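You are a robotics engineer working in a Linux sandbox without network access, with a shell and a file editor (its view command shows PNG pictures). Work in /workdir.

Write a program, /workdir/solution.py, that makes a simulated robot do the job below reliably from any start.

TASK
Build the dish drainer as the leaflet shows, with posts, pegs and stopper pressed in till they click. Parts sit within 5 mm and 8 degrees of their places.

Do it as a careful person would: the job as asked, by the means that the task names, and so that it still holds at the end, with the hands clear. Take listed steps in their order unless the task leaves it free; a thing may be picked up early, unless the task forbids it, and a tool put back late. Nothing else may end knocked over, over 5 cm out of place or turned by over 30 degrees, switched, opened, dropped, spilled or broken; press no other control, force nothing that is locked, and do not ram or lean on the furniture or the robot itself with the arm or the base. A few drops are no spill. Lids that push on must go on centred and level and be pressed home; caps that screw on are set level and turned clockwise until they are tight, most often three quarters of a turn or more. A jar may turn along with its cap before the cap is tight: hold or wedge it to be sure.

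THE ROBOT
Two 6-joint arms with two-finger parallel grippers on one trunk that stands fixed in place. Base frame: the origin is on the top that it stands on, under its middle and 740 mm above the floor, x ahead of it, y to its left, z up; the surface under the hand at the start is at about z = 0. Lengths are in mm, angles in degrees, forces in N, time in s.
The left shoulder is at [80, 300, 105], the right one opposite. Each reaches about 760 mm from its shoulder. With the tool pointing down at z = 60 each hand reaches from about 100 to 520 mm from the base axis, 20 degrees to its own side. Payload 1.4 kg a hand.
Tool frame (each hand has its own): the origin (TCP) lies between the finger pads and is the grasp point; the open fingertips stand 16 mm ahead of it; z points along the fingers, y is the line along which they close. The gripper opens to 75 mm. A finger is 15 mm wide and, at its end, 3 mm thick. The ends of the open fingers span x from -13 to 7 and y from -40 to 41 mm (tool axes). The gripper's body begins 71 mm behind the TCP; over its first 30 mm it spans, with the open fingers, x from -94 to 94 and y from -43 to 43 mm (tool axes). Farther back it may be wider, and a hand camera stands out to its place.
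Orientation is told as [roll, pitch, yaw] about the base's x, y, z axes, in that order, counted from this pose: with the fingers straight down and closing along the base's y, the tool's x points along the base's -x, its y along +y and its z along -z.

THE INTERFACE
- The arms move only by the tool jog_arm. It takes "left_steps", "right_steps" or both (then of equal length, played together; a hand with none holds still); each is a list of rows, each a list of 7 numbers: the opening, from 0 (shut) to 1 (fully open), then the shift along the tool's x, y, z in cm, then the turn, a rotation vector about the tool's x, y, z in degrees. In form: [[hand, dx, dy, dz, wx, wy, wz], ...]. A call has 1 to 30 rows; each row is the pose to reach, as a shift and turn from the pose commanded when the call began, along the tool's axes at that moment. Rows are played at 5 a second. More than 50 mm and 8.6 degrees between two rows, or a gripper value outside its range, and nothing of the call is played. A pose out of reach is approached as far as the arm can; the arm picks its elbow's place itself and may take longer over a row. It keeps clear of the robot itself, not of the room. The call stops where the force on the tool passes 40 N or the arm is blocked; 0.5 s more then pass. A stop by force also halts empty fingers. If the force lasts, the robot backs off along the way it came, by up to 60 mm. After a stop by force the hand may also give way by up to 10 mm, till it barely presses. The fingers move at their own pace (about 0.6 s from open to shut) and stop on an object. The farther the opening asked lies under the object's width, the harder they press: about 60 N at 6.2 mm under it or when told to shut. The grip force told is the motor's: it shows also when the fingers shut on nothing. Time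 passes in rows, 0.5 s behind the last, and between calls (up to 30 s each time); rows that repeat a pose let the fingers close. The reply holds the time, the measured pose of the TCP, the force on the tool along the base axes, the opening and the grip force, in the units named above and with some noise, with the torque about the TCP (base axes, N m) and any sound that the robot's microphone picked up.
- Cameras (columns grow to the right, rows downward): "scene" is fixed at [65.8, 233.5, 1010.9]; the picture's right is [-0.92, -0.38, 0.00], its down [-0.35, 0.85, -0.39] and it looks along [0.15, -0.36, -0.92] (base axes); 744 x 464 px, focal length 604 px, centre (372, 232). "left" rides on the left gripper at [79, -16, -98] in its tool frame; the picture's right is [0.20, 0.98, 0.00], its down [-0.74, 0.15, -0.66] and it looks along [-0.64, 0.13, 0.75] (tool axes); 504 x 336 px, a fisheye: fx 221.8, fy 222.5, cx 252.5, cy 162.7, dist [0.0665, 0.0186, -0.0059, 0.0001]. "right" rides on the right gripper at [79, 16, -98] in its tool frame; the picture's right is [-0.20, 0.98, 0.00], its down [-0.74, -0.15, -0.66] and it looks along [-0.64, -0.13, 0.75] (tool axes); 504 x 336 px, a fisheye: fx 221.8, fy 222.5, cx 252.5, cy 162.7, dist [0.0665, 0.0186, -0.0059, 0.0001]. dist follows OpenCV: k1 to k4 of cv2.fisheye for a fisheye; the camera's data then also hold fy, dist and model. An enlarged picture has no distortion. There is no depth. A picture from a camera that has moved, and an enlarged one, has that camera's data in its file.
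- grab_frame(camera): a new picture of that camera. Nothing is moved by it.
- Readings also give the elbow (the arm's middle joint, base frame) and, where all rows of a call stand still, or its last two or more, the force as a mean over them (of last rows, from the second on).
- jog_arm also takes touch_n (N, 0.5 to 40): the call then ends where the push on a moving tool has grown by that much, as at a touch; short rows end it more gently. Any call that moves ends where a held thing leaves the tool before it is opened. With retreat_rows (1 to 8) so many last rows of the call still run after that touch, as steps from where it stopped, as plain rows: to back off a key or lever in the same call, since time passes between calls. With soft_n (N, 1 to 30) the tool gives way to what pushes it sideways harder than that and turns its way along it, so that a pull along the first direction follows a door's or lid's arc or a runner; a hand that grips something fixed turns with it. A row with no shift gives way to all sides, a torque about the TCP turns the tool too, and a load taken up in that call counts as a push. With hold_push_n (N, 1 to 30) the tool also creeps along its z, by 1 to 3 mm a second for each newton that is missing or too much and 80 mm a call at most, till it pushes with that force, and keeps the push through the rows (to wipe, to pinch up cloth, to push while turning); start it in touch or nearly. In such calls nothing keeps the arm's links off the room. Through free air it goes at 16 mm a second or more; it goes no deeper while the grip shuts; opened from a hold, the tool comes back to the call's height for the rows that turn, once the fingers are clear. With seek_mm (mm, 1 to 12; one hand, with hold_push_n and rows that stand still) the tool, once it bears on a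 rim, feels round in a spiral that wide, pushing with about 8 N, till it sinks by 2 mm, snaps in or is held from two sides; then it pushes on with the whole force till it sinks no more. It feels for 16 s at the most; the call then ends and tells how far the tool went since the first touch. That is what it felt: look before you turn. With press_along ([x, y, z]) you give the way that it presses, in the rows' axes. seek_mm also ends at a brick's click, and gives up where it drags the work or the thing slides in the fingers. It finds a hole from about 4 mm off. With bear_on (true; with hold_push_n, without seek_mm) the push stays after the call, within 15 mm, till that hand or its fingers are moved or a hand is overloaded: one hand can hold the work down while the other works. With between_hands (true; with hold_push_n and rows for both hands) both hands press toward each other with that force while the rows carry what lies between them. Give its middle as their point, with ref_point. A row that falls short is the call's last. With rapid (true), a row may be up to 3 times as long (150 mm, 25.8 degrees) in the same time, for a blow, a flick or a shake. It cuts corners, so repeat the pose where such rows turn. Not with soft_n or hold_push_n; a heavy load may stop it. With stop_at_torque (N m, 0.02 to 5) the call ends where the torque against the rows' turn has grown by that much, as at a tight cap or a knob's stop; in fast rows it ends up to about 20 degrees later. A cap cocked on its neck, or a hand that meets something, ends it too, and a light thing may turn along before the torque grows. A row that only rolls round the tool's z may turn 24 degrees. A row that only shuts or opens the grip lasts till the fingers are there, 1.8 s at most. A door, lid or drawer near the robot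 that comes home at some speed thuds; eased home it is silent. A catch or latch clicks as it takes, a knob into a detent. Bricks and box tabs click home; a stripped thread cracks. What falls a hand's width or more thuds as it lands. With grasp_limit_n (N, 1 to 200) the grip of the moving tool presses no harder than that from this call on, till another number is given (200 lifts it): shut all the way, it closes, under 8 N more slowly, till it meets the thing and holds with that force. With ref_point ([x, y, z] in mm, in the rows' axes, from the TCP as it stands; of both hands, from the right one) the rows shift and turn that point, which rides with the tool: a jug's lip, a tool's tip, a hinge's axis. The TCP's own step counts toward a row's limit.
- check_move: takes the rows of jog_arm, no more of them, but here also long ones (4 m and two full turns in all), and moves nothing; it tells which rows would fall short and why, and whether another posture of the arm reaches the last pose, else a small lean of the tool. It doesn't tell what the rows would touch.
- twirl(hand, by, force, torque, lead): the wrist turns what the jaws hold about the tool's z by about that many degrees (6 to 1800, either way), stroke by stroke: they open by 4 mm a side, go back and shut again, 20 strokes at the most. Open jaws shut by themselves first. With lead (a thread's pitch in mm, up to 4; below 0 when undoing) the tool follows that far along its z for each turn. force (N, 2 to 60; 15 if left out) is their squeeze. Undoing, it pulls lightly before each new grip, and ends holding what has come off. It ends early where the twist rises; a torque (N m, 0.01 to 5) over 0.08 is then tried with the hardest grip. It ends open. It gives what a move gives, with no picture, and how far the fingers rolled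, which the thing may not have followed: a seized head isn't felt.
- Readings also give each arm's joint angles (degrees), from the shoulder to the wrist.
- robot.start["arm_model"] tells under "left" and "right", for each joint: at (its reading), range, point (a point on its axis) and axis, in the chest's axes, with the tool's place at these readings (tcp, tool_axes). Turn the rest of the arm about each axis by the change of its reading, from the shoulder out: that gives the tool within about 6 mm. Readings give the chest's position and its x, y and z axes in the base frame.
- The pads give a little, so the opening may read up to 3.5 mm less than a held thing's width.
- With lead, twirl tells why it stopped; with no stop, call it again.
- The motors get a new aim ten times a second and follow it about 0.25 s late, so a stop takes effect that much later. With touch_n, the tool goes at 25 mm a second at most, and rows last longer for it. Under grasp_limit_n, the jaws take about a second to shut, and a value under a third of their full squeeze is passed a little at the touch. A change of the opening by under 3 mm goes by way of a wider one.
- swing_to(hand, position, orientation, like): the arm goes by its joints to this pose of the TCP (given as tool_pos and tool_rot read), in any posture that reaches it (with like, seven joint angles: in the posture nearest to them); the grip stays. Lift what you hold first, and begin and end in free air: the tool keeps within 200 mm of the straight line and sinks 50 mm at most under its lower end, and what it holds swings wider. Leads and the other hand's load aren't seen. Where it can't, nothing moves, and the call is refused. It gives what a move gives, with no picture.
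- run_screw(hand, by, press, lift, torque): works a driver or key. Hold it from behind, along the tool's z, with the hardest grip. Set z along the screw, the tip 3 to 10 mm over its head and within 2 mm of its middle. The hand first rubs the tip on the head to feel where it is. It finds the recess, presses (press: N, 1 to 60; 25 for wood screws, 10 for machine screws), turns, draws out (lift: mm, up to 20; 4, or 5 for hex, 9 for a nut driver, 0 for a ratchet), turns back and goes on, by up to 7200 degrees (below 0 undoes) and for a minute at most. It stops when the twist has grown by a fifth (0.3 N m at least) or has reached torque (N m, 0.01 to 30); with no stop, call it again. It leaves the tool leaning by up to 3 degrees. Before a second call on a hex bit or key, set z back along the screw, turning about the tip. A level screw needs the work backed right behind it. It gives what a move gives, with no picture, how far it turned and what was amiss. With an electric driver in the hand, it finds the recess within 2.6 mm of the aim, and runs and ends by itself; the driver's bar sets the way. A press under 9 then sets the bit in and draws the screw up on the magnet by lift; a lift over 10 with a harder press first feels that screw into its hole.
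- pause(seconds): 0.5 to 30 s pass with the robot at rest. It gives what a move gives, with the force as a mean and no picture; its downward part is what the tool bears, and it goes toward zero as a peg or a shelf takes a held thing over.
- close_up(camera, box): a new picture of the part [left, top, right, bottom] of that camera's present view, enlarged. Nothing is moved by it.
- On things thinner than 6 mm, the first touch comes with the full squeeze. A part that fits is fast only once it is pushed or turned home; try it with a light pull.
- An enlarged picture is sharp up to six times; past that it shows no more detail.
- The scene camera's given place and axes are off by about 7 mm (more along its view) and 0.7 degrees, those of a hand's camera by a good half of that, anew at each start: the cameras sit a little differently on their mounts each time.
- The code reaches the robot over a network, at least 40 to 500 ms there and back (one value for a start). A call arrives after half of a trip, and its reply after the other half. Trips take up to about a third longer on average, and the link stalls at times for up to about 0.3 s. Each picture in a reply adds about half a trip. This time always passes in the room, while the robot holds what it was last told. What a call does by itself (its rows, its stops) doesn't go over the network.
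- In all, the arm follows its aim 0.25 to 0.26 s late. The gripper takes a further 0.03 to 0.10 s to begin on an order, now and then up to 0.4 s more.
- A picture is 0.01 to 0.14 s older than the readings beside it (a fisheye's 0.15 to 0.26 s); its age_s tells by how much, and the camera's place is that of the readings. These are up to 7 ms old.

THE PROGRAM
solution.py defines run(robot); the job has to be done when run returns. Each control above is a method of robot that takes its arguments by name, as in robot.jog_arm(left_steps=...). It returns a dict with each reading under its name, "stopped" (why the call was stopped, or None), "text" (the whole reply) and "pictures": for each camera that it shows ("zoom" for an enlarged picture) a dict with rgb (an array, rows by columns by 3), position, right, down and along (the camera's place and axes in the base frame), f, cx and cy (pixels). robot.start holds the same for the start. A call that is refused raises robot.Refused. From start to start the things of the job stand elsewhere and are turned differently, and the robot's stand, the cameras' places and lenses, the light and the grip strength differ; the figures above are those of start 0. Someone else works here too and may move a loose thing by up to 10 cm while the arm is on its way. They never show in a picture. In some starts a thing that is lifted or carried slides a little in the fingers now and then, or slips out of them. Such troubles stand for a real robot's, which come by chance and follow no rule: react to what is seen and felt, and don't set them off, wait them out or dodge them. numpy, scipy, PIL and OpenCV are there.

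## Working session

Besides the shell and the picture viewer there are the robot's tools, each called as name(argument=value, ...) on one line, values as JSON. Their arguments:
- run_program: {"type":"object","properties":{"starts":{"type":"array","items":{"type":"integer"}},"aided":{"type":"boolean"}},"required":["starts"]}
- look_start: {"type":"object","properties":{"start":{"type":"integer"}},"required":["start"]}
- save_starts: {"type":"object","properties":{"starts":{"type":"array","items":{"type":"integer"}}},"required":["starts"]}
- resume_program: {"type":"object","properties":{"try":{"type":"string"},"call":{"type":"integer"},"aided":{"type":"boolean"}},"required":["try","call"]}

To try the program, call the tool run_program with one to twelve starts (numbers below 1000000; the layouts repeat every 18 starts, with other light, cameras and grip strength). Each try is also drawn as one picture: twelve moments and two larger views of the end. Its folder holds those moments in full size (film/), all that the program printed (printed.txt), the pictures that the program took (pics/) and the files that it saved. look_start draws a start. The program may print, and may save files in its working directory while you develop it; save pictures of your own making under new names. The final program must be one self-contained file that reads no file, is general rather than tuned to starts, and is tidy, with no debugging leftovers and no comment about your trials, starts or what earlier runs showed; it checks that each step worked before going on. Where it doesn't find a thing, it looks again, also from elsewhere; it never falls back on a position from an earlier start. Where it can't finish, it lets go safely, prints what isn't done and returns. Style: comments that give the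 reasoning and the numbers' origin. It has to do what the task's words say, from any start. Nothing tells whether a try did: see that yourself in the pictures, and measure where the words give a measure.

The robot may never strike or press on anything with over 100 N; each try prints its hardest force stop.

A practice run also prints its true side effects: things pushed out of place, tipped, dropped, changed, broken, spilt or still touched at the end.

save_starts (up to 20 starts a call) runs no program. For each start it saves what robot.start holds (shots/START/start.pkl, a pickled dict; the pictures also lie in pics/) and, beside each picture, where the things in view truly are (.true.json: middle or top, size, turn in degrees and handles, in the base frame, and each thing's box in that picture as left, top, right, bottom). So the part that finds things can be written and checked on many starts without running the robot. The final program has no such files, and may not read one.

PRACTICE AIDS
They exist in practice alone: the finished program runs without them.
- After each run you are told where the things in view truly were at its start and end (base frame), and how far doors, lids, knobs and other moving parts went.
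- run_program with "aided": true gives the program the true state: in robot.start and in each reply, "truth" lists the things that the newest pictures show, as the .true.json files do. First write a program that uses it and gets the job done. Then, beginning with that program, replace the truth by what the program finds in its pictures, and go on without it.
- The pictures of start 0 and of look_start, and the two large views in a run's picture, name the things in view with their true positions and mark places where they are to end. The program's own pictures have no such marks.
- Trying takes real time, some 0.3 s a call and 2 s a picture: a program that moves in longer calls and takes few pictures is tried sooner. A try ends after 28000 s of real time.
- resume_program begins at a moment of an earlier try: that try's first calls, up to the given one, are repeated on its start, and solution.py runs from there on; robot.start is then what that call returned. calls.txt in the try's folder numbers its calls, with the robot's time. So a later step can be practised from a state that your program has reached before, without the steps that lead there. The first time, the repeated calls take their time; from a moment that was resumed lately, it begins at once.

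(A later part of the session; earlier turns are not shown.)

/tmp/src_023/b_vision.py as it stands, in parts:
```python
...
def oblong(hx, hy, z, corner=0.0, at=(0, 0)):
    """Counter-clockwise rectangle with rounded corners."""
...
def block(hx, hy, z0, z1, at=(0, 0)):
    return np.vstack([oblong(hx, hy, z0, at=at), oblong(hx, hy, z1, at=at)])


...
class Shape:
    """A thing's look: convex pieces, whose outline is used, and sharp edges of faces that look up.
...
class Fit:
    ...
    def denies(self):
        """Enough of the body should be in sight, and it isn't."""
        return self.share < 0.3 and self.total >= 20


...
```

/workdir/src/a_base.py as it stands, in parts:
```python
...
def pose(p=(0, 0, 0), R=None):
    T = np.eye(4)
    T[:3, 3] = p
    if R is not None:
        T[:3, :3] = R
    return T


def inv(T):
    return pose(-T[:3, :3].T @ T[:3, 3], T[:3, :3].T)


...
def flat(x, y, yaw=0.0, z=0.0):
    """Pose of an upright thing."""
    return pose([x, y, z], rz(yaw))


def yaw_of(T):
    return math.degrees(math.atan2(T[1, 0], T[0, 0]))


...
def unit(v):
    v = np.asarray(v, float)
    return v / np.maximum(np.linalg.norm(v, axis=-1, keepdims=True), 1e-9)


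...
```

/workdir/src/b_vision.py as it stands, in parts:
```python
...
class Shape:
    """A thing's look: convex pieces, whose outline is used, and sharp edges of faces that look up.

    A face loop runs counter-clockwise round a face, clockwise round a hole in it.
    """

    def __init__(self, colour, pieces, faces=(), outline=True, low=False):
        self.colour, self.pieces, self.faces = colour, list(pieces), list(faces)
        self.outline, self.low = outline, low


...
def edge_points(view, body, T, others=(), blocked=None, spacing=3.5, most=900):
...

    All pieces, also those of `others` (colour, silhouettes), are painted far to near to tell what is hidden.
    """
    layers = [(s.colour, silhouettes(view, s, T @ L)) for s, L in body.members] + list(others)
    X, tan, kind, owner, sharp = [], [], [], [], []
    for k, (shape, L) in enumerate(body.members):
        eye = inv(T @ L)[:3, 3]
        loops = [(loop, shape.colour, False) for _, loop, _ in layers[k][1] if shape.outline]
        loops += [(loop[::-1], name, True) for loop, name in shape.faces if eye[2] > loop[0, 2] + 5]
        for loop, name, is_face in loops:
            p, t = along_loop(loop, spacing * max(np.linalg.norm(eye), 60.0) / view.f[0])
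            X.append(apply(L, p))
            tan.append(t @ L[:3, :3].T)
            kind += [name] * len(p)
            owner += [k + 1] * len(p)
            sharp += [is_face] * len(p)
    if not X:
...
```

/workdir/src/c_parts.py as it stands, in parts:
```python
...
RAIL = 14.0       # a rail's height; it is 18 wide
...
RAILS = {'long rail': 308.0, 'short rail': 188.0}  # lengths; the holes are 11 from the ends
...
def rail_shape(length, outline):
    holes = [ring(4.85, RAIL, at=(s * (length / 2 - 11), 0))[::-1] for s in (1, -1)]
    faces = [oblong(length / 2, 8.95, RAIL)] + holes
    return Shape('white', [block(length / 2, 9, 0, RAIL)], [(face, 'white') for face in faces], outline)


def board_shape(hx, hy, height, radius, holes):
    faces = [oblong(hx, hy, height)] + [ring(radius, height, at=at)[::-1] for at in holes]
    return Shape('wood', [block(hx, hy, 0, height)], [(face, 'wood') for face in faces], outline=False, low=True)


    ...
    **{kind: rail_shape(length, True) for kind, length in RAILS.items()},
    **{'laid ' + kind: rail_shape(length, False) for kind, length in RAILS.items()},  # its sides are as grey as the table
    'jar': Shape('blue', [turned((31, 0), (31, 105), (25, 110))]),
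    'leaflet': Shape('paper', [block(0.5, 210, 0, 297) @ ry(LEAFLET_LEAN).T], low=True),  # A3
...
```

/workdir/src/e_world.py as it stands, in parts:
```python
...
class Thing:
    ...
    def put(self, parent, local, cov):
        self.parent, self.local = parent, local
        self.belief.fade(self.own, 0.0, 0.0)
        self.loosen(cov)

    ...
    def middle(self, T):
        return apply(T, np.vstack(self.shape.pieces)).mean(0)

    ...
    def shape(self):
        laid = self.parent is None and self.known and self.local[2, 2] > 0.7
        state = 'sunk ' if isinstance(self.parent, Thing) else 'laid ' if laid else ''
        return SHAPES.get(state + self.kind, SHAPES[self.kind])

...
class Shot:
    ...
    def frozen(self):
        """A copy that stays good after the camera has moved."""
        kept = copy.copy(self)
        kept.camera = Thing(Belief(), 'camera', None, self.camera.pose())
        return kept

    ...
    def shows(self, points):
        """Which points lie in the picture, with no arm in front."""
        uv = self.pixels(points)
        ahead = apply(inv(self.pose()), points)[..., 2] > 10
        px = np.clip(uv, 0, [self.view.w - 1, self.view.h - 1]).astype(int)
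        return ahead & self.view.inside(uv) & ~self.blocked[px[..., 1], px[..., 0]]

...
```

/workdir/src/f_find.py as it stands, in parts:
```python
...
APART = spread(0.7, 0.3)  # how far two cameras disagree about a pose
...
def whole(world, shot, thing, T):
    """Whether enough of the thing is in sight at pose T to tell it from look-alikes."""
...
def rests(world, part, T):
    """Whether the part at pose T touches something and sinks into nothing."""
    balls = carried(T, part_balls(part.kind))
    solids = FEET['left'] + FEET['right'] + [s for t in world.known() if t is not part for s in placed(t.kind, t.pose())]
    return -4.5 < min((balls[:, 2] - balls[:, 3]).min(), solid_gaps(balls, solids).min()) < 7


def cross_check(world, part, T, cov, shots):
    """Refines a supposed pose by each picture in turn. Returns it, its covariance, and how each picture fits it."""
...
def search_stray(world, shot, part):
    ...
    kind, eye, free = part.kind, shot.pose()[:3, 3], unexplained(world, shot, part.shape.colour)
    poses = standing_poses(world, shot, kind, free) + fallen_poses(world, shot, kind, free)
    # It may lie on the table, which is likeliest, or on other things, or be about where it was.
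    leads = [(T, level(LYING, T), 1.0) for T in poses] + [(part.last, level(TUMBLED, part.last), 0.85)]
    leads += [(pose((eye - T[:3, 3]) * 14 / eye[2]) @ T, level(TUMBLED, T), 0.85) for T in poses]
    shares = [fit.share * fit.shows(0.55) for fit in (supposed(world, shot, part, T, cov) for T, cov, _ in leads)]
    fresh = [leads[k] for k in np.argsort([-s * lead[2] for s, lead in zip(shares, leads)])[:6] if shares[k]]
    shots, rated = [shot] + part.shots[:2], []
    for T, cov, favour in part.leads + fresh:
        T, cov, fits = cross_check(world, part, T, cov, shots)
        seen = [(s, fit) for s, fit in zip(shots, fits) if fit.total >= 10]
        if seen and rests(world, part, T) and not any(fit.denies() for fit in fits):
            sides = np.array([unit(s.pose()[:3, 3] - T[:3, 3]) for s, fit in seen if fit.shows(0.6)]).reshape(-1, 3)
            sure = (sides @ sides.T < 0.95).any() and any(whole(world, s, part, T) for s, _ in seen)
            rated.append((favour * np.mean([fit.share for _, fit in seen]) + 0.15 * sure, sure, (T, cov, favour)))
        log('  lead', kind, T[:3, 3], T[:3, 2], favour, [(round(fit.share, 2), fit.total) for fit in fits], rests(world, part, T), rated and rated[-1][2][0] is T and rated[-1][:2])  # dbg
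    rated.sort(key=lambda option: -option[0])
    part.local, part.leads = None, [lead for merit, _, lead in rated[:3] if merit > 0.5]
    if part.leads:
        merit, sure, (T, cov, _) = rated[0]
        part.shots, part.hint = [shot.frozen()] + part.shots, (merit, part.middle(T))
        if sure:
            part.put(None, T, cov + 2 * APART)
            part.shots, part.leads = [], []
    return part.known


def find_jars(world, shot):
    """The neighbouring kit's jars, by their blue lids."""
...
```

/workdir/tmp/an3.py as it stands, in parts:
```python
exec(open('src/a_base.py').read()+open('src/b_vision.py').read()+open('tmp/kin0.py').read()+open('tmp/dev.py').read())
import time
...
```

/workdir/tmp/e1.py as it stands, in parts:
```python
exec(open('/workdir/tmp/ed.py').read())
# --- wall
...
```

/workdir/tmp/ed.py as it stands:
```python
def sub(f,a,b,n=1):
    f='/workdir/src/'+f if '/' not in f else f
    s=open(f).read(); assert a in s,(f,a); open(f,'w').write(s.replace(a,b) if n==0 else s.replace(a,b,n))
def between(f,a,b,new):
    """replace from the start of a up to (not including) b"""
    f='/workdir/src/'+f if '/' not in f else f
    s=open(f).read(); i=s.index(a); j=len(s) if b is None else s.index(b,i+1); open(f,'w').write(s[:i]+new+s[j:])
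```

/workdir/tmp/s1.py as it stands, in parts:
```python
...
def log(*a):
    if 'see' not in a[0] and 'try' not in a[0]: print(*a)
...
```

```bash
cd /workdir && cat src/j_job.py; cat tmp/harness.py tmp/m3.py tmp/s1.py tmp/pre.py
```

```text
# ---------------------------------------------------------------- setting a part in

class Insertion:
    """Brings the part that a hand holds over its seat, aims by eye, and lowers it."""

    def __init__(self, job, hand, seat):
        self.job, self.hand, self.seat = job, hand, seat
        self.arm, self.part, self.tray = hand.arm, hand.arm.held, job.world.tray
        self.kind, self.depth = self.part.kind, DEPTH[self.part.kind]
        self.helper = None  # the other hand, once its camera watches too

    def at(self, height):
        """The tool's pose with the part that high above its seat."""
        return raised(self.tray.pose() @ self.seat, height) @ inv(self.part.relative())

    def misses(self):
        """Where each of the part's feet or holes is, seen from its place."""
        return apply(inv(self.tray.pose() @ self.seat) @ self.part.pose(), TIPS[self.kind]) - TIPS[self.kind]

    def height(self):
        return self.misses()[:, 2].max()

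    def doubt(self):
        """By how many mm the sideways misses are unsure."""
        belief, tray, part = self.job.world.belief, self.tray, self.part
        _, J = belief.slope(lambda x: inv(tray.pose(x)) @ part.pose(x), np.union1d(tray.own, part.unknowns()), belief.x)
        return max(math.sqrt(np.trace(moved_to(J @ belief.P @ J.T, pose(-tip))[:2, :2])) for tip in TIPS[self.kind])

    def watched(self):
        """The points for a second camera: a part's foot, or a rail's ends, the one far from its own camera first."""
        tips = apply(self.part.pose(), TIPS[self.kind])
        if self.kind not in RAILS:
            return [tips.mean(0)]
        return sorted(tips, key=lambda tip: -np.linalg.norm(tip - self.arm.camera.pose()[:3, 3]))

    def hover(self):
        hand = self.hand
        hand.grasp = hand.grasp.moved(inv(self.part.relative()))
        costs, turns = rate_putting(self.job.world, self.arm, self.part, self.seat, [hand.grasp], ease=3.0)
        log(' put cost', costs)  # dbg
        if not np.isfinite(costs[0]):
            raise Trouble('no room to set in the ' + self.kind)
        self.seat = self.seat @ turns[0]
        self.job.draw_near(hand, lambda: self.at(self.depth + HOVER), self.tray)

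    def measure(self, shot, load=True, close=False):
        """Measures the tray and, with `load`, the held part."""
        job, tray = self.job, self.tray
        pins = [post for post in job.world.all('post') if post.home and self.kind in RAILS]
        own = shot.arm is self.arm
        fit = job.observe(shot, tray, None if close else STRAYED, pins, 0.4 if own else 0.5)
        if own and fit.denies():
            tray.lose()
            raise Trouble('the tray has been moved')
        if load:
            job.observe(shot, self.part, in_hand(SLID, self.part) if own else None, least=0.4 if own else 0.55)
        show(job, shot)  # dbg

    def measure_above(self):
        """A rail's ends stick out from under the hand, so the scene camera's close-ups can show them."""
        scene = self.job.look('scene')
        for point in self.watched():
            if scene.shows(point + ring(14, 0, 8)).mean() > 0.6:
                self.measure(self.job.zoom(scene, point, 60), close=True)
        log(' above', np.round(self.misses(), 1).tolist(), round(self.doubt(), 2))  # dbg

    def measure_aside(self):
        """One camera is unsure along its line of sight; the other hand's looks across that line."""
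        job, other, point = self.job, self.job.other(self.hand), self.watched()[0]
        if self.helper:
            shot = job.look(other.name)
        else:
            own = self.arm.camera.pose()[:3, 3]
            shot = job.view(point, 280.0, [other], own) or job.view(point, 420.0, [other], own)
        if shot:
            self.helper = other
            job.correct(shot)
            if self.kind in RAILS:
                self.measure(shot)
            self.measure(job.zoom(shot, point, 55), close=True)
        log(' aside', np.round(self.misses(), 1).tolist(), round(self.doubt(), 2), bool(shot))  # dbg

    def aim(self):
        """Comes down to 4 mm over the rim, again and again till the camera finds it well within the catch."""
        for turn in range(4):
            self.hand.approach(self.at(self.depth + HOVER), self.at(self.depth + 4))
            log(' aim ', np.round(self.misses(), 1).tolist())  # dbg
            # So near the dark hole, the part's own outline is misleading.
            self.measure(self.job.look(self.hand.name), load=False)
            log(' tips', np.round(self.misses(), 1).tolist(), round(self.doubt(), 2))  # dbg
            if np.linalg.norm(self.misses()[:, :2], axis=1).max() < (0.6 + 0.1 * turn) * CATCH[self.kind]:
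                break

    def press(self, feel):
        """Pushes a plug, a hoop or a cup in; tells whether it is home."""
        hand, clicks, plugged = self.hand, self.hand.clicks, self.kind in PLUGGED

        def home():
            return hand.clicks > clicks if plugged else self.height() < 4

        def on_rim():
            return not home() and self.height() > 9

        hand.push(5, 11)  # lightly at first: a hard push on the rim bends the wrist aside and drags the tray
        log(' pushed', np.round(self.misses(), 1).tolist(), hand.force(), home())  # dbg
        if feel and on_rim() and self.kind != 'cup':  # a cup would twist in the fingers
            hand.push(8, 10, seek_mm=5)
            log(' sought', np.round(self.misses(), 1).tolist(), hand.force(), home())  # dbg
        for force in (20, 28, 30) if plugged else (8, 12):
            if not home() and not on_rim():
                hand.push(force, 5)
        return home()

    def thread(self):
        """Lowers a rail onto its two pins; tells whether both went in.

        An end that rests on its pin makes too little force to be felt, so the cameras check.
        """
        self.hand.sink(self.misses()[:, 2].mean() - (self.depth - 12))
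        self.arm.set_slack([0.3, 0.3, 0.3, 1.2, 1.2, 1.0])
        self.measure(self.job.look(self.hand.name))
        self.measure_above()
        if self.helper:
            self.measure(self.job.look(self.helper.name))
        misses = self.misses()
        log(' half', np.round(misses, 1).tolist(), self.hand.force())  # dbg
        self.arm.set_slack(Arm.SLACK)
        entered = misses[:, 2].max() < self.depth - 6 and np.abs(misses[:, :2]).max() < 5
        if entered and misses[:, 2].min() > EARLY[self.kind] + 1:
            self.hand.sink(misses[:, 2].min() - EARLY[self.kind])
        return entered

    def release(self):
        job, hand, part = self.job, self.hand, self.part
        back = hand.grasp.moved(inv(part.relative())).back
        hand.let_go()
        part.put(self.tray, self.seat, CLICKED if self.kind in PLUGGED else IN_HOLE[self.kind])
        part.home = True
        if self.kind not in RAILS:
            hand.anchor()
        hand.line(self.arm.pose() @ pose((0, 0, -back)), rest=0 if self.kind in PLUGGED else 4)
        self.tray.loosen(NUDGED)
        if self.kind not in PLUGGED:  # a click is proof enough
            shot = job.look(hand.name)
            job.observe(shot, self.tray, STRAYED, least=0.4)
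            job.verify(shot, part)
            show(job, shot)  # dbg

    def run(self):
        hand, part = self.hand, self.part
        self.hover()
        for attempt in range(4):
            self.tray.loosen(NUDGED)
            part.loosen(in_hand(0.3 * GRIPPED, part))
            self.measure(self.job.look(hand.name))
            log(' tips', np.round(self.misses(), 1).tolist(), round(self.doubt(), 2))  # dbg
            if self.kind in RAILS:
                self.measure_above()
            if attempt or self.doubt() > 0.6 * CATCH[self.kind]:
                self.measure_aside()
            shift, turn = gap(hand.grasp.G, inv(part.relative()))
            if shift > 8 or turn > 6:  # it has slid, so the hand needs another posture
                self.hover()
                self.measure(self.job.look(hand.name), load=False)
            self.aim()
            home = self.thread() if self.kind in RAILS else self.press(feel=attempt > 0)
            log(' in', np.round(self.misses(), 1).tolist(), hand.force(), home)  # dbg
            if home:
                return self.release()
            hand.anchor()
            hand.line(raised(self.arm.pose(), self.depth + HOVER - min(self.misses()[:, 2].min(), self.depth - 6)))
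        raise Trouble('the %s does not go in' % self.kind)


# ---------------------------------------------------------------- the job

class Job(Lookout):
    def loaded(self):
        return next((hand for hand in self.hands.values() if hand.arm.held), None)

    def verify(self, shot, part):
        if self.observe(shot, part, least=0.4).denies():
            part.lose()
            raise Trouble('the %s is not in its seat' % part.kind)

    def sight(self, hand, part):
        """Measures a part that stands in front of the hand, and what it stands in."""
        shot, board = self.look(hand.name), part.parent
        if isinstance(board, Arm):
            self.correct(shot)
            part.loosen(spread(2.5, 1.0))  # the two arms' errors don't cancel
            self.observe(shot, part, spread(7, 4))
            show(self, shot)  # dbg
            return
        if board:
            board.loosen(NUDGED)
            if self.observe_loose(shot, board, 0.4).denies():
                board.lose()
                raise Trouble('the %s has been moved' % board.kind)
            fit = self.observe(shot, part)
        else:
            self.correct(shot, but=part)
            part.loosen(level(NUDGED, part.pose()))
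            fit = self.observe_loose(shot, part)
        self.review(shot, [part, board], 300)
        show(self, shot)  # dbg
        if not fit.shows():
            part.lose()
        if self.missing():
            raise Trouble('not where it was: ' + ', '.join(t.kind for t in self.missing()))

    def take(self, plan):
        """Picks a part up, or takes it over from the other hand."""
        part, grasp, arm, back, at = plan.part, plan.grasp, plan.arm, plan.back, plan.at
        hand, giver, opening = self.hands[arm.name], self.loaded(), plan.opening(self.world)
        log('PLAN', part.kind, arm.name, round(plan.cost, 1), grasp.G[:3, 3], grasp.G[:3, 2], part.pose()[:3, 3], part.pose()[:3, 2], round(opening - grasp.width), 'HANDOVER' if giver else '')  # dbg
        if giver:
            self.go(giver, plan.giving)
            shot = self.look(giver.name)
            self.correct(shot)
            self.observe(shot, part, in_hand(SLID, part), least=0.4)
            show(self, shot)  # dbg
        hand.fingers(opening)
        self.draw_near(hand, lambda: at(back), part)
        for _ in range(3):
            self.sight(hand, part)
            log(' pre', twist(arm.pose(), at(back)) * [1, 1, 1, 57, 57, 57])  # dbg
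            shift, turn = gap(arm.pose(), at(back))
            if shift < 7 and turn < 3:
                break
            hand.line(at(back))
        for turn in range(3):
            hand.approach(at(back - 2), at(), 3.5)  # slowly, since the joints trail their aims unequally
            off = twist(arm.pose(), at())
            log(' at', off * [1, 1, 1, 57, 57, 57], hand.force())  # dbg
            if np.abs(off[:3] / [2.5 if part.kind in PLUGGED else 4.5, 1.8, 2.0]).max() < 1 + 0.3 * turn:
                break
        lift = lift_of(part)
        hand.fingers(0.0)
        off = twist(arm.pose(), at())
        log(' shut', arm.opening, off * [1, 1, 1, 57, 57, 57], hand.force())  # dbg
        if not max(grasp.width - 5, 0.6) < arm.opening < grasp.width + 3:  # the pads give by up to 3.5 mm
            hand.fingers(max(opening, min(arm.opening + 8, 75)))
            hand.line(at(back), rest=0)
            if not giver:
                part.lose()
            raise Trouble('the fingers missed the ' + part.kind)
        # The pads centre and square what they grip; only a hoop can swing round its tube.
        held = nudged(np.eye(4), off * [1, 0, 1, part.kind == 'hoop', 1, 0]) @ inv(grasp.G)
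        part.put(arm, held, moved_to(GRIPPED + 0.15 * SLID * bool(giver or part.astray), inv(held)))
        arm.held, hand.grasp = part, grasp
        if giver:
            giver.let_go()
            giver.line(giver.arm.pose() @ pose((0, 0, -giver.grasp.back - 20)), rest=0)
        else:
            hand.line(raised(arm.pose(), lift), rest=0)

    def choose(self, kind, seat, tried):
        """A plan for one of the parts of that kind: a stray one first, else the first of a row."""
        world = self.world
        parts = [p for p in world.all(kind) if p.known and not p.home]
        loose = [p for p in parts if p.parent in (None, world.tray)]
        if world.occupant(world.tray, seat):  # it has to come out and be pressed in properly
            parts = loose = [world.occupant(world.tray, seat)]
        rows = [([p], 0, 0.0) for p in parts if p not in loose]
        for group, handovers, ease in [(loose, 0, 0.0), (loose, 2, 0.0), *rows, (parts, 2, 0.0), (parts, 2, 3.0), (parts, 2, 7.0)]:
            plans = [plan_picking(world, p, seat, handovers, ease, tried) for p in group]
            if any(plans):
                plan = min(filter(None, plans), key=lambda option: option.cost)
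                tried.append((plan.arm, plan.grasp))
                return plan
        raise Trouble('no way to take the ' + kind)

    def regrasp(self, seat, tried):
        """Stands the held part on the table or passes it from hand to hand, till it is held so that it can be set in."""
        stood = False
        for _ in range(4):
            hand = self.loaded()
            arm, part = hand.arm, hand.arm.held
            held = hand.grasp.moved(inv(part.relative()))
            if np.isfinite(rate_putting(self.world, arm, part, seat, [held], ease=3.0)[0][0]):
                return
            if not stood and self.set_down(standing=True):
                stood, plan = True, self.choose(part.kind, seat, tried)
            else:
                plan = plan_handover(self.world, arm, held, seat)
            if plan is None:
                raise Trouble('no way to hand over the ' + part.kind)
            self.take(plan)

    def set_down(self, standing):
        """Leaves the held part on an empty piece of the table; tells whether there was a way to."""
        hand = self.loaded()
        arm, part = hand.arm, hand.arm.held
        if standing and part.kind not in STEADY or plan_unloading(self.world, arm, standing) is None:
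            return False
        shot = self.look(hand.name)
        self.observe(shot, part, in_hand(SLID, part), least=0.4)
        T = plan_unloading(self.world, arm, standing)
        if T is None:
            return False
        log('SET DOWN', standing, T[:3, 3], T[:3, 2])  # dbg
        self.go(hand, angles(arm.base, raised(T, 50)))
        self.correct(self.look(hand.name))
        hand.approach(raised(T, 25), T)
        there, back = part.pose(), hand.grasp.moved(inv(part.relative())).back
        hand.let_go()
        if standing:
            part.put(None, flat(*there[:2, 3], yaw_of(there)), 4 * NUDGED)
        else:
            part.lose()
        hand.line(arm.pose() @ pose((0, 0, -back)), rest=0)
        return True

    def unload(self):
        if self.loaded() and not (self.set_down(standing=True) or self.set_down(standing=False)):
            raise Trouble('no room to put down the ' + self.loaded().arm.held.kind)

    def mount(self, kind, seat):
        """Gets a part of that kind into that seat, and starts over from what it sees whenever a step fails."""
        tried, failures = [], 0  # failures counts those with the part in the hand
        for attempt in range(7):
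            try:
                if attempt:
                    for hand in self.hands.values():
                        hand.withdraw()
                if failures >= 2:
                    self.unload()
                shot = self.look('scene')
                self.review(shot)
                show(self, shot)  # dbg
                if self.missing():
                    for hand in self.hands.values():
                        hand.rise(190)
                    self.look_round(self.overview())
                if self.loaded() and self.loaded().arm.held.kind != kind:
                    self.unload()
                    continue
                if self.world.done(seat) or not self.world.tray.known:
                    return
                if not self.loaded():
                    self.take(self.choose(kind, seat, tried))
                self.regrasp(seat, tried)
                return Insertion(self, self.loaded(), seat).run()
            except Trouble as why:
                print('%s: %s' % (kind, why))
                log('TROUBLE', why); mark(self, 'trouble')  # dbg
                failures = failures + 1 if self.loaded() else 0

    def inspect(self):
        """Looks from above whether the parts that sit loosely are still in their seats."""
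        world = self.world
        shot = self.view(apply(world.tray.pose(), (0, 0, 50)), 340.0)
        if shot and self.observe_loose(shot, world.tray).shows():
            for part in world.standing_in(world.tray):
                if part.kind not in PLUGGED and self.observe(shot, part, least=0.4).denies():
                    part.lose()
            show(self, shot)  # dbg

    def open_seats(self):
        return [(kind, seat) for kind, seat in SEATS if not self.world.done(seat)]

    def build(self):
        """The leaflet's steps in their order; then once more for what the inspection finds amiss."""
        carriers = {'long rail': ['post'], 'short rail': ['post', 'long rail']}
        for _ in range(2):
            for thing in self.world.things:
                thing.given_up &= thing is self.world.leaflet
            for kind, seat in self.open_seats():
                if self.world.tray.given_up:
                    raise Trouble('there is no tray')
                if not any(other in carriers.get(kind, []) for other, _ in self.open_seats()):
                    self.mount(kind, seat)
                    mark(self, 'done %d %s' % ([s is seat or gap(s, seat)[0] < 1 for _, s in SEATS].index(True), kind))  # dbg
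            if self.world.tray.known:
                self.inspect()
            if not self.open_seats():
                break

    def finish(self):
        """Leaves the hands empty, drawn in and well above the work."""
        if self.loaded():
            self.loaded().withdraw()
            self.unload()
        for hand in self.hands.values():
            hand.rise(190)
        for hand in self.hands.values():
            self.park(hand, 10 * hand.arm.side)


def run(robot):
    job = Job(robot)
    for step in (job.survey, job.build, job.finish):
        try:
            step()
        except Trouble as why:
            print('Stopped:', why)
    undone = [kind for kind, _ in job.open_seats()]
    print('Not mounted: ' + ', '.join(undone) if undone else 'The dish drainer is built.')


# ---- development harness (not in the final program)
import pickle, sys, types, os, time, io
np.set_printoptions(precision=2, suppress=True, linewidth=220)
_mod = types.ModuleType('sol'); sys.modules['sol'] = _mod
for _k, _v in list(globals().items()):
    if isinstance(_v, type) and _v.__module__ == __name__: _v.__module__ = 'sol'; setattr(_mod, _k, _v)
LOG = []; N = dict(calls=0, shots=0, t0=time.time(), f=None)
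def log(*a):
    if N['f'] is None: N['f'] = open('log.txt', 'w')
    print('[%d %.0f]' % (N['calls'], time.time() - N['t0']), *a, file=N['f'], flush=True)
class P(pickle.Pickler):
    def persistent_id(self, o):
        if isinstance(o, Spy): return 'robot'
        if isinstance(o, Shape):
            for k, v in SHAPES.items():
                if v is o: return k
class U(pickle.Unpickler):
    robot = None
    def persistent_load(self, k): return U.robot if k == 'robot' else SHAPES[k]
def dump(o, path):
    with open(path, 'wb') as f: P(f).dump(o)
def undump(path): return U(open(path, 'rb')).load()
class Spy:
    def __init__(s, robot): s.r = robot; s.start = robot.start; s.Refused = robot.Refused; s.rec = []
    def __getattr__(s, k):
        f = getattr(s.r, k)
        def g(**a):
            if time.time() - N['t0'] > LIMIT: raise RuntimeError('harness time limit')
            N['calls'] += 1; t = time.time(); r = f(**a)
            s.rec.append((N['calls'], k, a, {x: y for x, y in r.items() if x != 'pictures'}, time.time() - t))
            if k == 'jog_arm' and (len(a) > 1 or r['stopped']): log('  text', {x: y for x, y in a.items() if 'steps' not in x}, '|', brief(r['text']))
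            return r
        return g
def brief(text):
    return ' / '.join(l for l in text.split('\n') if not l.startswith(('left_', 'right_', 'chest', 't:', 'left joints', 'right joints')))[:600]
def keep(job, shot, pic):
    N['shots'] += 1; shot.no = N['calls']; os.makedirs('st', exist_ok=True)
    b = job.world.belief; full = b.P; b.P = full.astype(np.float32)
    small = {**pic, 'rgb': cv2.imencode('.jpg', np.asarray(pic['rgb']), [1, 98, cv2.IMWRITE_JPEG_SAMPLING_FACTOR, cv2.IMWRITE_JPEG_SAMPLING_FACTOR_444])[1]}
    if KEEP: dump((job.world, shot.name, small, shot.view.gain, shot.aim), 'st/shot%04d.pkl' % N['calls'])
    b.P = full
def show(job, shot):
    if KEEP: cv2.imwrite('st/fit%04d.jpg' % shot.no, draw(job.world, shot, 2)[..., ::-1], [1, 70])
def mark(job, name):
    os.makedirs('st', exist_ok=True); log('MARK', name); dump(job, 'st/job%04d.pkl' % N['calls'])
def overlay(view,body,T,others=(),blocked=None,s=2,img=None,col=None):
    X,tan,kind=edge_points(view,body,T,others,blocked)
    if img is None: img=cv2.resize(view.rgb,None,fx=s,fy=s,interpolation=cv2.INTER_CUBIC)
    if len(X)==0: return img
    uv,n=edge_pixels(view,T,X,tan); off,p=find_edges(view,uv,n,kind,2)
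    for a,o,pp in zip(uv,off,p):
        c=col or ((0,255,0) if abs(o)<0.9 and pp>0.03 else (255,0,0))
        cv2.circle(img,tuple(np.round(((a+0.5)*s-0.5)*16).astype(int)),12,c,-1,cv2.LINE_AA,4)
    return img
def draw(world,shot,s=1):
    im=cv2.resize(np.ascontiguousarray(shot.view.rgb),None,fx=s,fy=s,interpolation=cv2.INTER_CUBIC); back=inv(shot.pose())
    for t in world.known():
        T=back@t.pose()
        if T[2,3]>10: overlay(shot.view,Body(t.shape),T,world.hiding(shot,T,extent(t.shape),[t]),shot.blocked,s,im)
    for j in world.jars:
        cv2.polylines(im,[(shot.pixels(ring(28,j[2],at=j[:2]))*s).astype(np.int32)],True,(255,255,0))
    if world.wall: cv2.polylines(im,[(shot.pixels(np.linspace(2*world.wall[0]-world.wall[1],1.5*world.wall[1]-.5*world.wall[0],20))*s).astype(np.int32)],False,(255,255,0))
    return im
KEEP = True; LIMIT = 3300
whole_job = run
def run(robot):
    spy = Spy(robot); U.robot = spy
    try: main(spy)
    except Exception:
        import traceback; log(traceback.format_exc()); print(traceback.format_exc()[-600:])
    finally: pickle.dump(spy.rec, open('rec.pkl', 'wb'))
def main(robot):
    whole_job(robot)
# s1.py RUN shot shot ... : replay the stray search on stored pictures
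exec(open('/workdir/tmp/pre.py').read())
np.set_printoptions(precision=2,suppress=True,linewidth=200)
import time
def log(*a):
    if 'see' not in a[0] and 'try' not in a[0]: print(*a)
memo={}; ims=[]
for no in map(int,sys.argv[2:]):
    w,s=shot_of(sys.argv[1],no); job=Job.__new__(Job); job.world=w; print('shot',no,s.name); t0=time.time()
    for k,t in enumerate(w.things):
        if k in memo and t.known and t.astray: t.local=None
        if k in memo: t.leads,t.shots=memo[k]
    job.correct(s)
    for k,t in enumerate(w.things):
        if t.astray and t.parent is None and not t.known:
            r=search_stray(w,s,t); memo[k]=t.leads,t.shots; print('  =>',t.kind,r,t.hint,r and t.pose()[:3,[3,2]].T.ravel(),round(time.time()-t0,1))
    im=draw(w,s,2); ims.append(cv2.resize(im,(960,int(960*im.shape[0]/im.shape[1])),interpolation=cv2.INTER_AREA)[:600])
while len(ims)%2: ims.append(ims[0]*0)
cv2.imwrite('/workdir/tmp/a.png',np.vstack([np.hstack([cv2.resize(i,(960,600)) for i in ims[k:k+2]]) for k in range(0,len(ims),2)])[...,::-1])
import glob
exec(''.join(open(f).read() for f in sorted(glob.glob('/workdir/src/*.py')))+open('/workdir/tmp/dev.py').read())
def truth(i):
    seen={}
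    for c in ['scene','left','right']:
        for t in json.load(open(f'/workdir/shots/{i}/pics/000_{c}.true.json'))['things']: seen[(t['name'],tuple(t['centre']))]=t
    return list(seen.values())
def start(i): return pickle.load(open(f'/workdir/shots/{i}/start.pkl','rb'))
import types
_mod = types.ModuleType('sol'); sys.modules['sol'] = _mod
for _k, _v in list(globals().items()):
    if isinstance(_v, type) and _v.__module__ == __name__: _v.__module__ = 'sol'; setattr(_mod, _k, _v)
class U(pickle.Unpickler):
    def persistent_load(self, k): return None if k == 'robot' else SHAPES[k]
def undump(path): return U(open(path, 'rb')).load()
def shot_of(run,no):
    d=glob.glob('/workdir/runs/%s*'%run)[0]
    w,name,pic,gain,aim=undump(d+'/st/shot%04d.pkl'%no)
    if pic['rgb'].ndim<3: pic['rgb']=cv2.imdecode(pic['rgb'],1)
    w.belief.P=w.belief.P.astype(float)+1e-9*np.eye(len(w.belief.P))*np.diag(w.belief.P)
    if 'jars' in w.__dict__:
        w.jar_rays=w.rays_to(w.__dict__.pop('jars')); y=w.__dict__.pop('wall'); w.wall_rays=w.rays_to([(100,y,0),(500,y,0)]) if y else []
    for t in w.things: t.__dict__.setdefault('given_up',False); t.__dict__.setdefault('home',False); t.__dict__.setdefault('leads',[]); t.__dict__.setdefault('shots',[])
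    s=Shot(w,name,pic); 
    if np.abs(aim-np.eye(4)).max()>1e-9:
        fake=types.SimpleNamespace(view=types.SimpleNamespace(gain=gain,given=s.view.given@inv(aim))); s=Shot(w,name,pic,fake)
    s.no=no
    return w,s
def keep(*a): pass
def show(*a): pass
def mark(*a): pass
def brief(t): return t
```

```bash
cd /workdir && cp -r src /tmp/src_024pre && time python3 tmp/s1.py 023_start24 327 329 333 2>&1 | cut -c1-220; tail -30 runs/023_start24/printed.txt | cut -c1-250
```

```text
shot 327 scene
  lead long rail [ 232.99 -294.58    8.97] [ 1. -0.  0.] 1.0 [(0.84, 49)] True (np.float64(0.8367346938775511), np.False_)
  lead long rail [ 229.98 -295.29   21.59] [ 0.99 -0.    0.14] 0.85 [(1.0, 52)] True (np.float64(0.85), np.False_)
  lead long rail [ 244.13 -295.15   21.63] [-0.99  0.   -0.15] 0.85 [(1.0, 52)] True (np.float64(0.85), np.False_)
  lead long rail [ 247.03 -296.54    8.97] [-1.  0. -0.] 1.0 [(0.77, 99)] True (np.float64(0.7676767676767676), np.False_)
  lead long rail [ 230.98 -294.     10.9 ] [0.44 0.07 0.9 ] 0.85 [(0.89, 56)] True (np.float64(0.7589285714285714), np.False_)
  lead long rail [ 240.07 -293.74   -0.  ] [0. 0. 1.] 1.0 [(0.64, 50)] True (np.float64(0.64), np.False_)
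  => long rail False (np.float64(0.85), array([ 236.91, -295.3 ,   22.6 ])) False 4.4
shot 329 left
  lead long rail [ 229.38 -297.31   27.17] [ 0.99 -0.    0.14] 0.85 [(0.74, 78), (1.0, 51)] False []
  lead long rail [ 244.5  -297.49   27.93] [-1.  0.  0.] 0.85 [(0.81, 204), (0.67, 104)] False []
  lead long rail [ 233.89 -295.89   18.21] [1.   0.01 0.  ] 1.0 [(0.86, 65), (0.81, 48)] True (np.float64(0.8370192307692308), False)
  lead long rail [ 239.27 -323.87    2.8 ] [ 0.08 -0.06  0.99] 0.85 [(0.8, 69), (0.62, 47)] False False
  => long rail False (np.float64(0.8370192307692308), array([ 240.88, -295.81,   18.23])) False 3.6
shot 333 right
  lead long rail [ 232.27 -296.46   21.91] [1.   0.01 0.  ] 1.0 [(0.91, 68), (0.84, 68), (0.81, 48)] True (np.float64(0.8541666666666666), False)
  lead long rail [ 236.83 -329.75   -3.17] [ 0.33 -0.03  0.95] 0.85 [(0.9, 77), (0.75, 69), (0.82, 44)] False False
  => long rail False (np.float64(0.8541666666666666), array([ 239.27, -296.41,   21.94])) False 3.3
long rail: something holds the right arm back
long rail: not where it was: long rail
long rail: something holds the right arm back
long rail: something holds the right arm back
long rail: not where it was: long rail
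long rail: stopped in row 6 (right hand): the force on the tool passed its limit at 75 N (the readings are from after the stop); the commanded pose is now the measured one
long rail: no room to set in the long rail
long rail: the fingers missed the long rail
long rail: no way to take the long rail
long rail: no way to take the long rail
long rail: no way to take the long rail
long rail: no way to take the long rail
long rail: no way to take the long rail
long rail: no way to take the long rail
Not mounted: long rail, short rail, short rail
real	0m13.005s
user	0m15.827s
sys	0m0.225s
```

View /workdir/tmp/a.png

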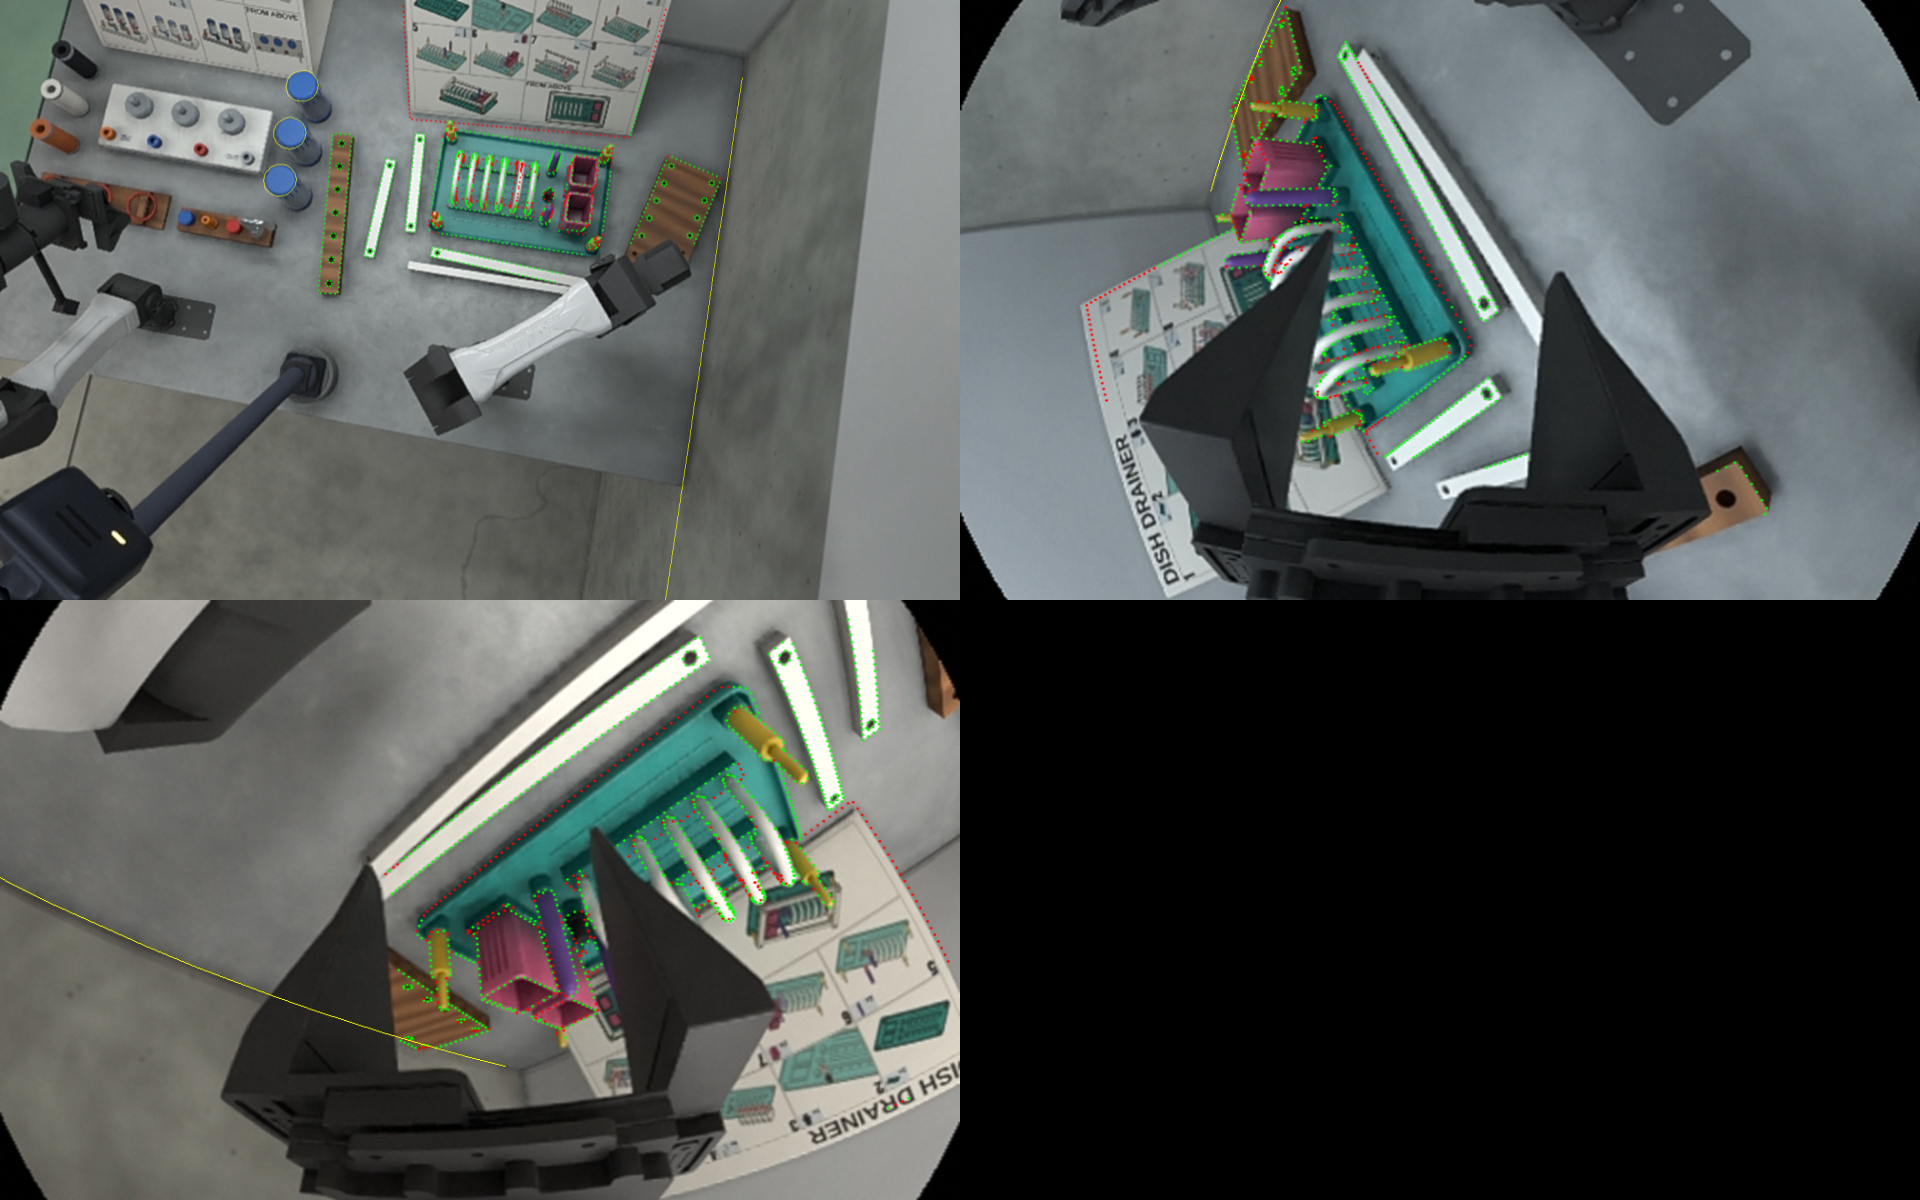

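```bash
cd /workdir && cat > tmp/e2.py <<'EOF'
exec(open('/workdir/tmp/ed.py').read())
sub('b_vision', '''    """A thing's look: convex pieces, whose outline is used, and sharp edges of faces that look up.

    A face loop runs counter-clockwise round a face, clockwise round a hole in it.
    """

    def __init__(self, colour, pieces, faces=(), outline=True, low=False):
        self.colour, self.pieces, self.faces = colour, list(pieces), list(faces)
        self.outline, self.low = outline, low
''', '''    """A thing's look: convex pieces, whose outline is used, and sharp edges of faces that look along axis `up`.

    A face loop runs counter-clockwise round a face, clockwise round a hole in it.
    """

    def __init__(self, colour, pieces, faces=(), outline=True, low=False, up=2):
        self.colour, self.pieces, self.faces = colour, list(pieces), list(faces)
        self.outline, self.low, self.up = outline, low, up
''')
sub('b_vision', "if eye[2] > loop[0, 2] + 5]", "if (eye - loop[0])[shape.up] > 5]")
sub('c_parts', '''def board_shape(''', '''def rolled_rail_shape(length):
    face = oblong(RAIL / 2, length / 2, 9, at=(RAIL / 2, 0))[:, [1, 2, 0]]
    return Shape('white', [block(length / 2, 9, 0, RAIL)], [(face, 'white')], outline=False, up=1)


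def board_shape(''')
sub('c_parts', '''    **{'laid ' + kind: rail_shape(length, False) for kind, length in RAILS.items()},  # its sides are as grey as the table
''', '''    # On the table only a rail's upper face shows, as its sides are just as grey.
    **{'laid ' + kind: rail_shape(length, False) for kind, length in RAILS.items()},
    **{'rolled ' + kind: rolled_rail_shape(length) for kind, length in RAILS.items()},
''')
sub('e_world', '''        laid = self.parent is None and self.known and self.local[2, 2] > 0.7
        state = 'sunk ' if isinstance(self.parent, Thing) else 'laid ' if laid else ''
        return''', '''        state = 'sunk ' if isinstance(self.parent, Thing) else ''
        if self.parent is None and self.known:
            state = 'laid ' if self.local[2, 2] > 0.7 else 'rolled ' if self.local[2, 1] > 0.7 else ''
        return''')
between('f_find', '''    for T, cov, favour in part.leads + fresh:''', '''    return part.known


def find_jars''', '''    for guess, doubt, favour in part.leads + fresh:
        T, cov, fits = cross_check(world, part, guess, doubt, shots)
        seen = [(s, fit) for s, fit in zip(shots, fits) if fit.total >= 10]
        if favour == 1:  # it stays on the table, whatever the cameras' errors make of it
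            T = flat(*T[:2, 3], yaw_of(T @ inv(guess)), guess[2, 3]) @ pose(R=guess[:3, :3])
        if seen and rests(world, part, T) and not any(fit.denies() for fit in fits):
            sides = np.array([unit(s.pose()[:3, 3] - T[:3, 3]) for s, fit in seen if fit.shows(0.6)]).reshape(-1, 3)
            sure = (sides @ sides.T < 0.95).any() and any(whole(world, s, part, T) for s, _ in seen)
            rated.append((favour * np.mean([fit.share for _, fit in seen]) + 0.15 * sure, sure, cov, (T, doubt, favour)))
        log('  lead', kind, T[:3, 3], T[:3, 2], favour, [(round(fit.share, 2), fit.total) for fit in fits], rests(world, part, T), rated and rated[-1][3][0] is T and rated[-1][:2])  # dbg
    rated.sort(key=lambda option: -option[0])
    part.local, part.leads = None, [lead for merit, _, _, lead in rated[:3] if merit > 0.5]
    if part.leads:
        merit, sure, cov, (T, _, _) = rated[0]
        part.shots, part.hint = [shot.frozen()] + part.shots, (merit, part.middle(T))
        if sure:
            part.put(None, T, cov + 2 * APART)
            part.shots, part.leads = [], []
''')
EOF
cat tmp/ed.py; python3 tmp/e2.py && sed -n '/^def search_stray/,/^def find_jars/p' src/f_find.py | tail -22 && python3 tmp/s1.py 023_start24 327 329 333 2>&1 | cut -c1-220
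```

```text
def sub(f,a,b,n=1):
    f='/workdir/src/'+f if '/' not in f else f
    s=open(f).read(); assert a in s,(f,a); open(f,'w').write(s.replace(a,b) if n==0 else s.replace(a,b,n))
def between(f,a,b,new):
    """replace from the start of a up to (not including) b"""
    f='/workdir/src/'+f if '/' not in f else f
    s=open(f).read(); i=s.index(a); j=len(s) if b is None else s.index(b,i+1); open(f,'w').write(s[:i]+new+s[j:])Traceback (most recent call last):
  File "/workdir/tmp/e2.py", line 2, in <module>
    sub('b_vision', '''    """A thing's look: convex pieces, whose outline is used, and sharp edges of faces that look up.
    ~~~^^^^^^^^^^^^^^^^^^^^^^^^^^^^^^^^^^^^^^^^^^^^^^^^^^^^^^^^^^^^^^^^^^^^^^^^^^^^^^^^^^^^^^^^^^^^^^^^^^^^^^^^^^^^^^^^^^^
    
    
    ...<13 lines>...
            self.outline, self.low, self.up = outline, low, up
            ^^^^^^^^^^^^^^^^^^^^^^^^^^^^^^^^^^^^^^^^^^^^^^^^^^
    ''')
    ^^^^
  File "<string>", line 3, in sub
FileNotFoundError: [Errno 2] No such file or directory: '/workdir/src/b_vision'
```

```bash
cd /workdir && cat > tmp/ed.py <<'EOF'
def _p(f): return f if '/' in f else '/workdir/src/'+f+('' if f.endswith('.py') else '.py')
def sub(f,a,b,n=1):
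    f=_p(f); s=open(f).read(); assert a in s,(f,a); open(f,'w').write(s.replace(a,b) if n==0 else s.replace(a,b,n))
def between(f,a,b,new):
    """replace from the start of a up to (not including) b"""
    f=_p(f); s=open(f).read(); i=s.index(a); j=len(s) if b is None else s.index(b,i+1); open(f,'w').write(s[:i]+new+s[j:])
EOF
python3 tmp/e2.py && sed -n '/^def search_stray/,/^def find_jars/p' src/f_find.py | tail -12 && python3 tmp/s1.py 023_start24 327 329 333 2>&1 | cut -c1-220; python3 tmp/s1.py 022_start28 29 31 2>&1 | cut -c1-220
```

```text
    rated.sort(key=lambda option: -option[0])
    part.local, part.leads = None, [lead for merit, _, _, lead in rated[:3] if merit > 0.5]
    if part.leads:
        merit, sure, cov, (T, _, _) = rated[0]
        part.shots, part.hint = [shot.frozen()] + part.shots, (merit, part.middle(T))
        if sure:
            part.put(None, T, cov + 2 * APART)
            part.shots, part.leads = [], []
    return part.known


def find_jars(world, shot):
shot 327 scene
  lead long rail [ 244.62 -294.35    9.  ] [-1.  0.  0.] 1.0 [(1.0, 52)] True (np.float64(1.0), np.False_)
  lead long rail [ 230.66 -294.28    9.  ] [ 1. -0.  0.] 1.0 [(1.0, 50)] True (np.float64(1.0), np.False_)
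  lead long rail [ 242.88 -295.31   21.5 ] [-1.    0.01  0.  ] 0.85 [(1.0, 52)] True (np.float64(0.85), np.False_)
  lead long rail [ 228.82 -295.12   21.53] [ 1.   -0.01 -0.01] 0.85 [(1.0, 52)] True (np.float64(0.85), np.False_)
  lead long rail [ 230.98 -294.     10.9 ] [0.44 0.07 0.9 ] 0.85 [(0.89, 56)] True (np.float64(0.7589285714285714), np.False_)
  lead long rail [ 240.07 -293.74    0.  ] [0. 0. 1.] 1.0 [(0.64, 50)] True (np.float64(0.64), np.False_)
  => long rail False (np.float64(1.0), array([ 237.62, -294.33,    9.  ])) False 4.3
shot 329 left
  lead long rail [ 244.66 -294.54    9.  ] [-1.  0.  0.] 1.0 [(1.0, 58), (1.0, 51)] True (np.float64(1.0), False)
  lead long rail [ 230.68 -294.66    9.  ] [ 1. -0.  0.] 1.0 [(1.0, 59), (1.0, 50)] True (np.float64(1.0), False)
  lead long rail [ 243.46 -311.51   12.14] [-1.    0.01  0.02] 0.85 [(0.87, 61), (0.96, 48)] True (np.float64(0.7765539617486339), False)
  lead long rail [ 239.27 -323.87    2.8 ] [ 0.08 -0.06  0.99] 0.85 [(0.8, 69), (0.62, 47)] False False
  => long rail False (np.float64(1.0), array([ 237.66, -294.53,    9.  ])) False 4.3
shot 333 right
  lead long rail [ 244.65 -294.52    9.  ] [-1.  0.  0.] 1.0 [(1.0, 72), (1.0, 58), (1.0, 51)] True (np.float64(1.0), False)
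  lead long rail [ 230.67 -294.74    9.  ] [ 1. -0.  0.] 1.0 [(1.0, 74), (1.0, 59), (1.0, 50)] True (np.float64(1.0), False)
  lead long rail [ 244.1  -295.77    9.41] [-1.    0.    0.04] 0.85 [(1.0, 72), (1.0, 57), (1.0, 52)] True (np.float64(0.85), False)
  lead long rail [ 236.83 -329.75   -3.17] [ 0.33 -0.03  0.95] 0.85 [(0.9, 77), (0.75, 69), (0.82, 44)] False False
  => long rail False (np.float64(1.0), array([ 237.65, -294.5 ,    9.  ])) False 4.6
shot 29 scene
  lead stopper [122.65 145.26  13.61] [ 0.56 -0.81 -0.18] 1.0 [(1.0, 23)] True (np.float64(1.0), np.False_)
  lead stopper [122.33 144.31  26.8 ] [ 0.56 -0.82 -0.13] 0.85 [(1.0, 23)] False False
  lead stopper [133.94 127.36   0.  ] [0. 0. 1.] 1.0 [(0.6, 15)] True (np.float64(0.6), np.False_)
  lead stopper [143.05 112.66  13.61] [-0.56  0.81 -0.18] 1.0 [(0.59, 22)] True (np.float64(0.5909090909090909), np.False_)
  lead stopper [135. 126.  38.] [-0.  0. -1.] 1.0 [(0.5, 18)] True (np.float64(0.5), np.False_)
  lead stopper [136.96 122.65  13.7 ] [ 0.06 -0.14  0.99] 0.85 [(0.53, 15)] False False
  => stopper False (np.float64(1.0), array([132.44, 131.12,  10.45])) False 3.4
shot 31 left
  lead stopper [122.28 144.36  13.61] [ 0.57 -0.8  -0.18] 1.0 [(1.0, 32), (1.0, 24)] True (np.float64(1.15), True)
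  lead stopper [133.94 127.36   0.  ] [0. 0. 1.] 1.0 [(0.04, 24), (0.6, 15)] True False
  lead stopper [141.99 112.16  13.61] [-0.53  0.83 -0.18] 1.0 [(0.29, 34), (0.61, 23)] True False
  lead stopper [122.21 144.31  13.61] [ 0.57 -0.8  -0.18] 1.0 [(0.97, 31), (1.0, 24)] True (np.float64(1.1338709677419354), True)
  lead stopper [121.86 144.33  15.21] [ 0.57 -0.8  -0.17] 0.85 [(1.0, 31), (1.0, 24)] True (np.float64(1.0), True)
  lead stopper [126.04 135.1   13.75] [-0.16 -0.27  0.95] 0.85 [(0.63, 27), (0.11, 18)] False False
  => stopper True (np.float64(1.15), array([132.25, 130.35,  10.45])) [122.28 144.36  13.61   0.57  -0.8   -0.18] 3.5
```

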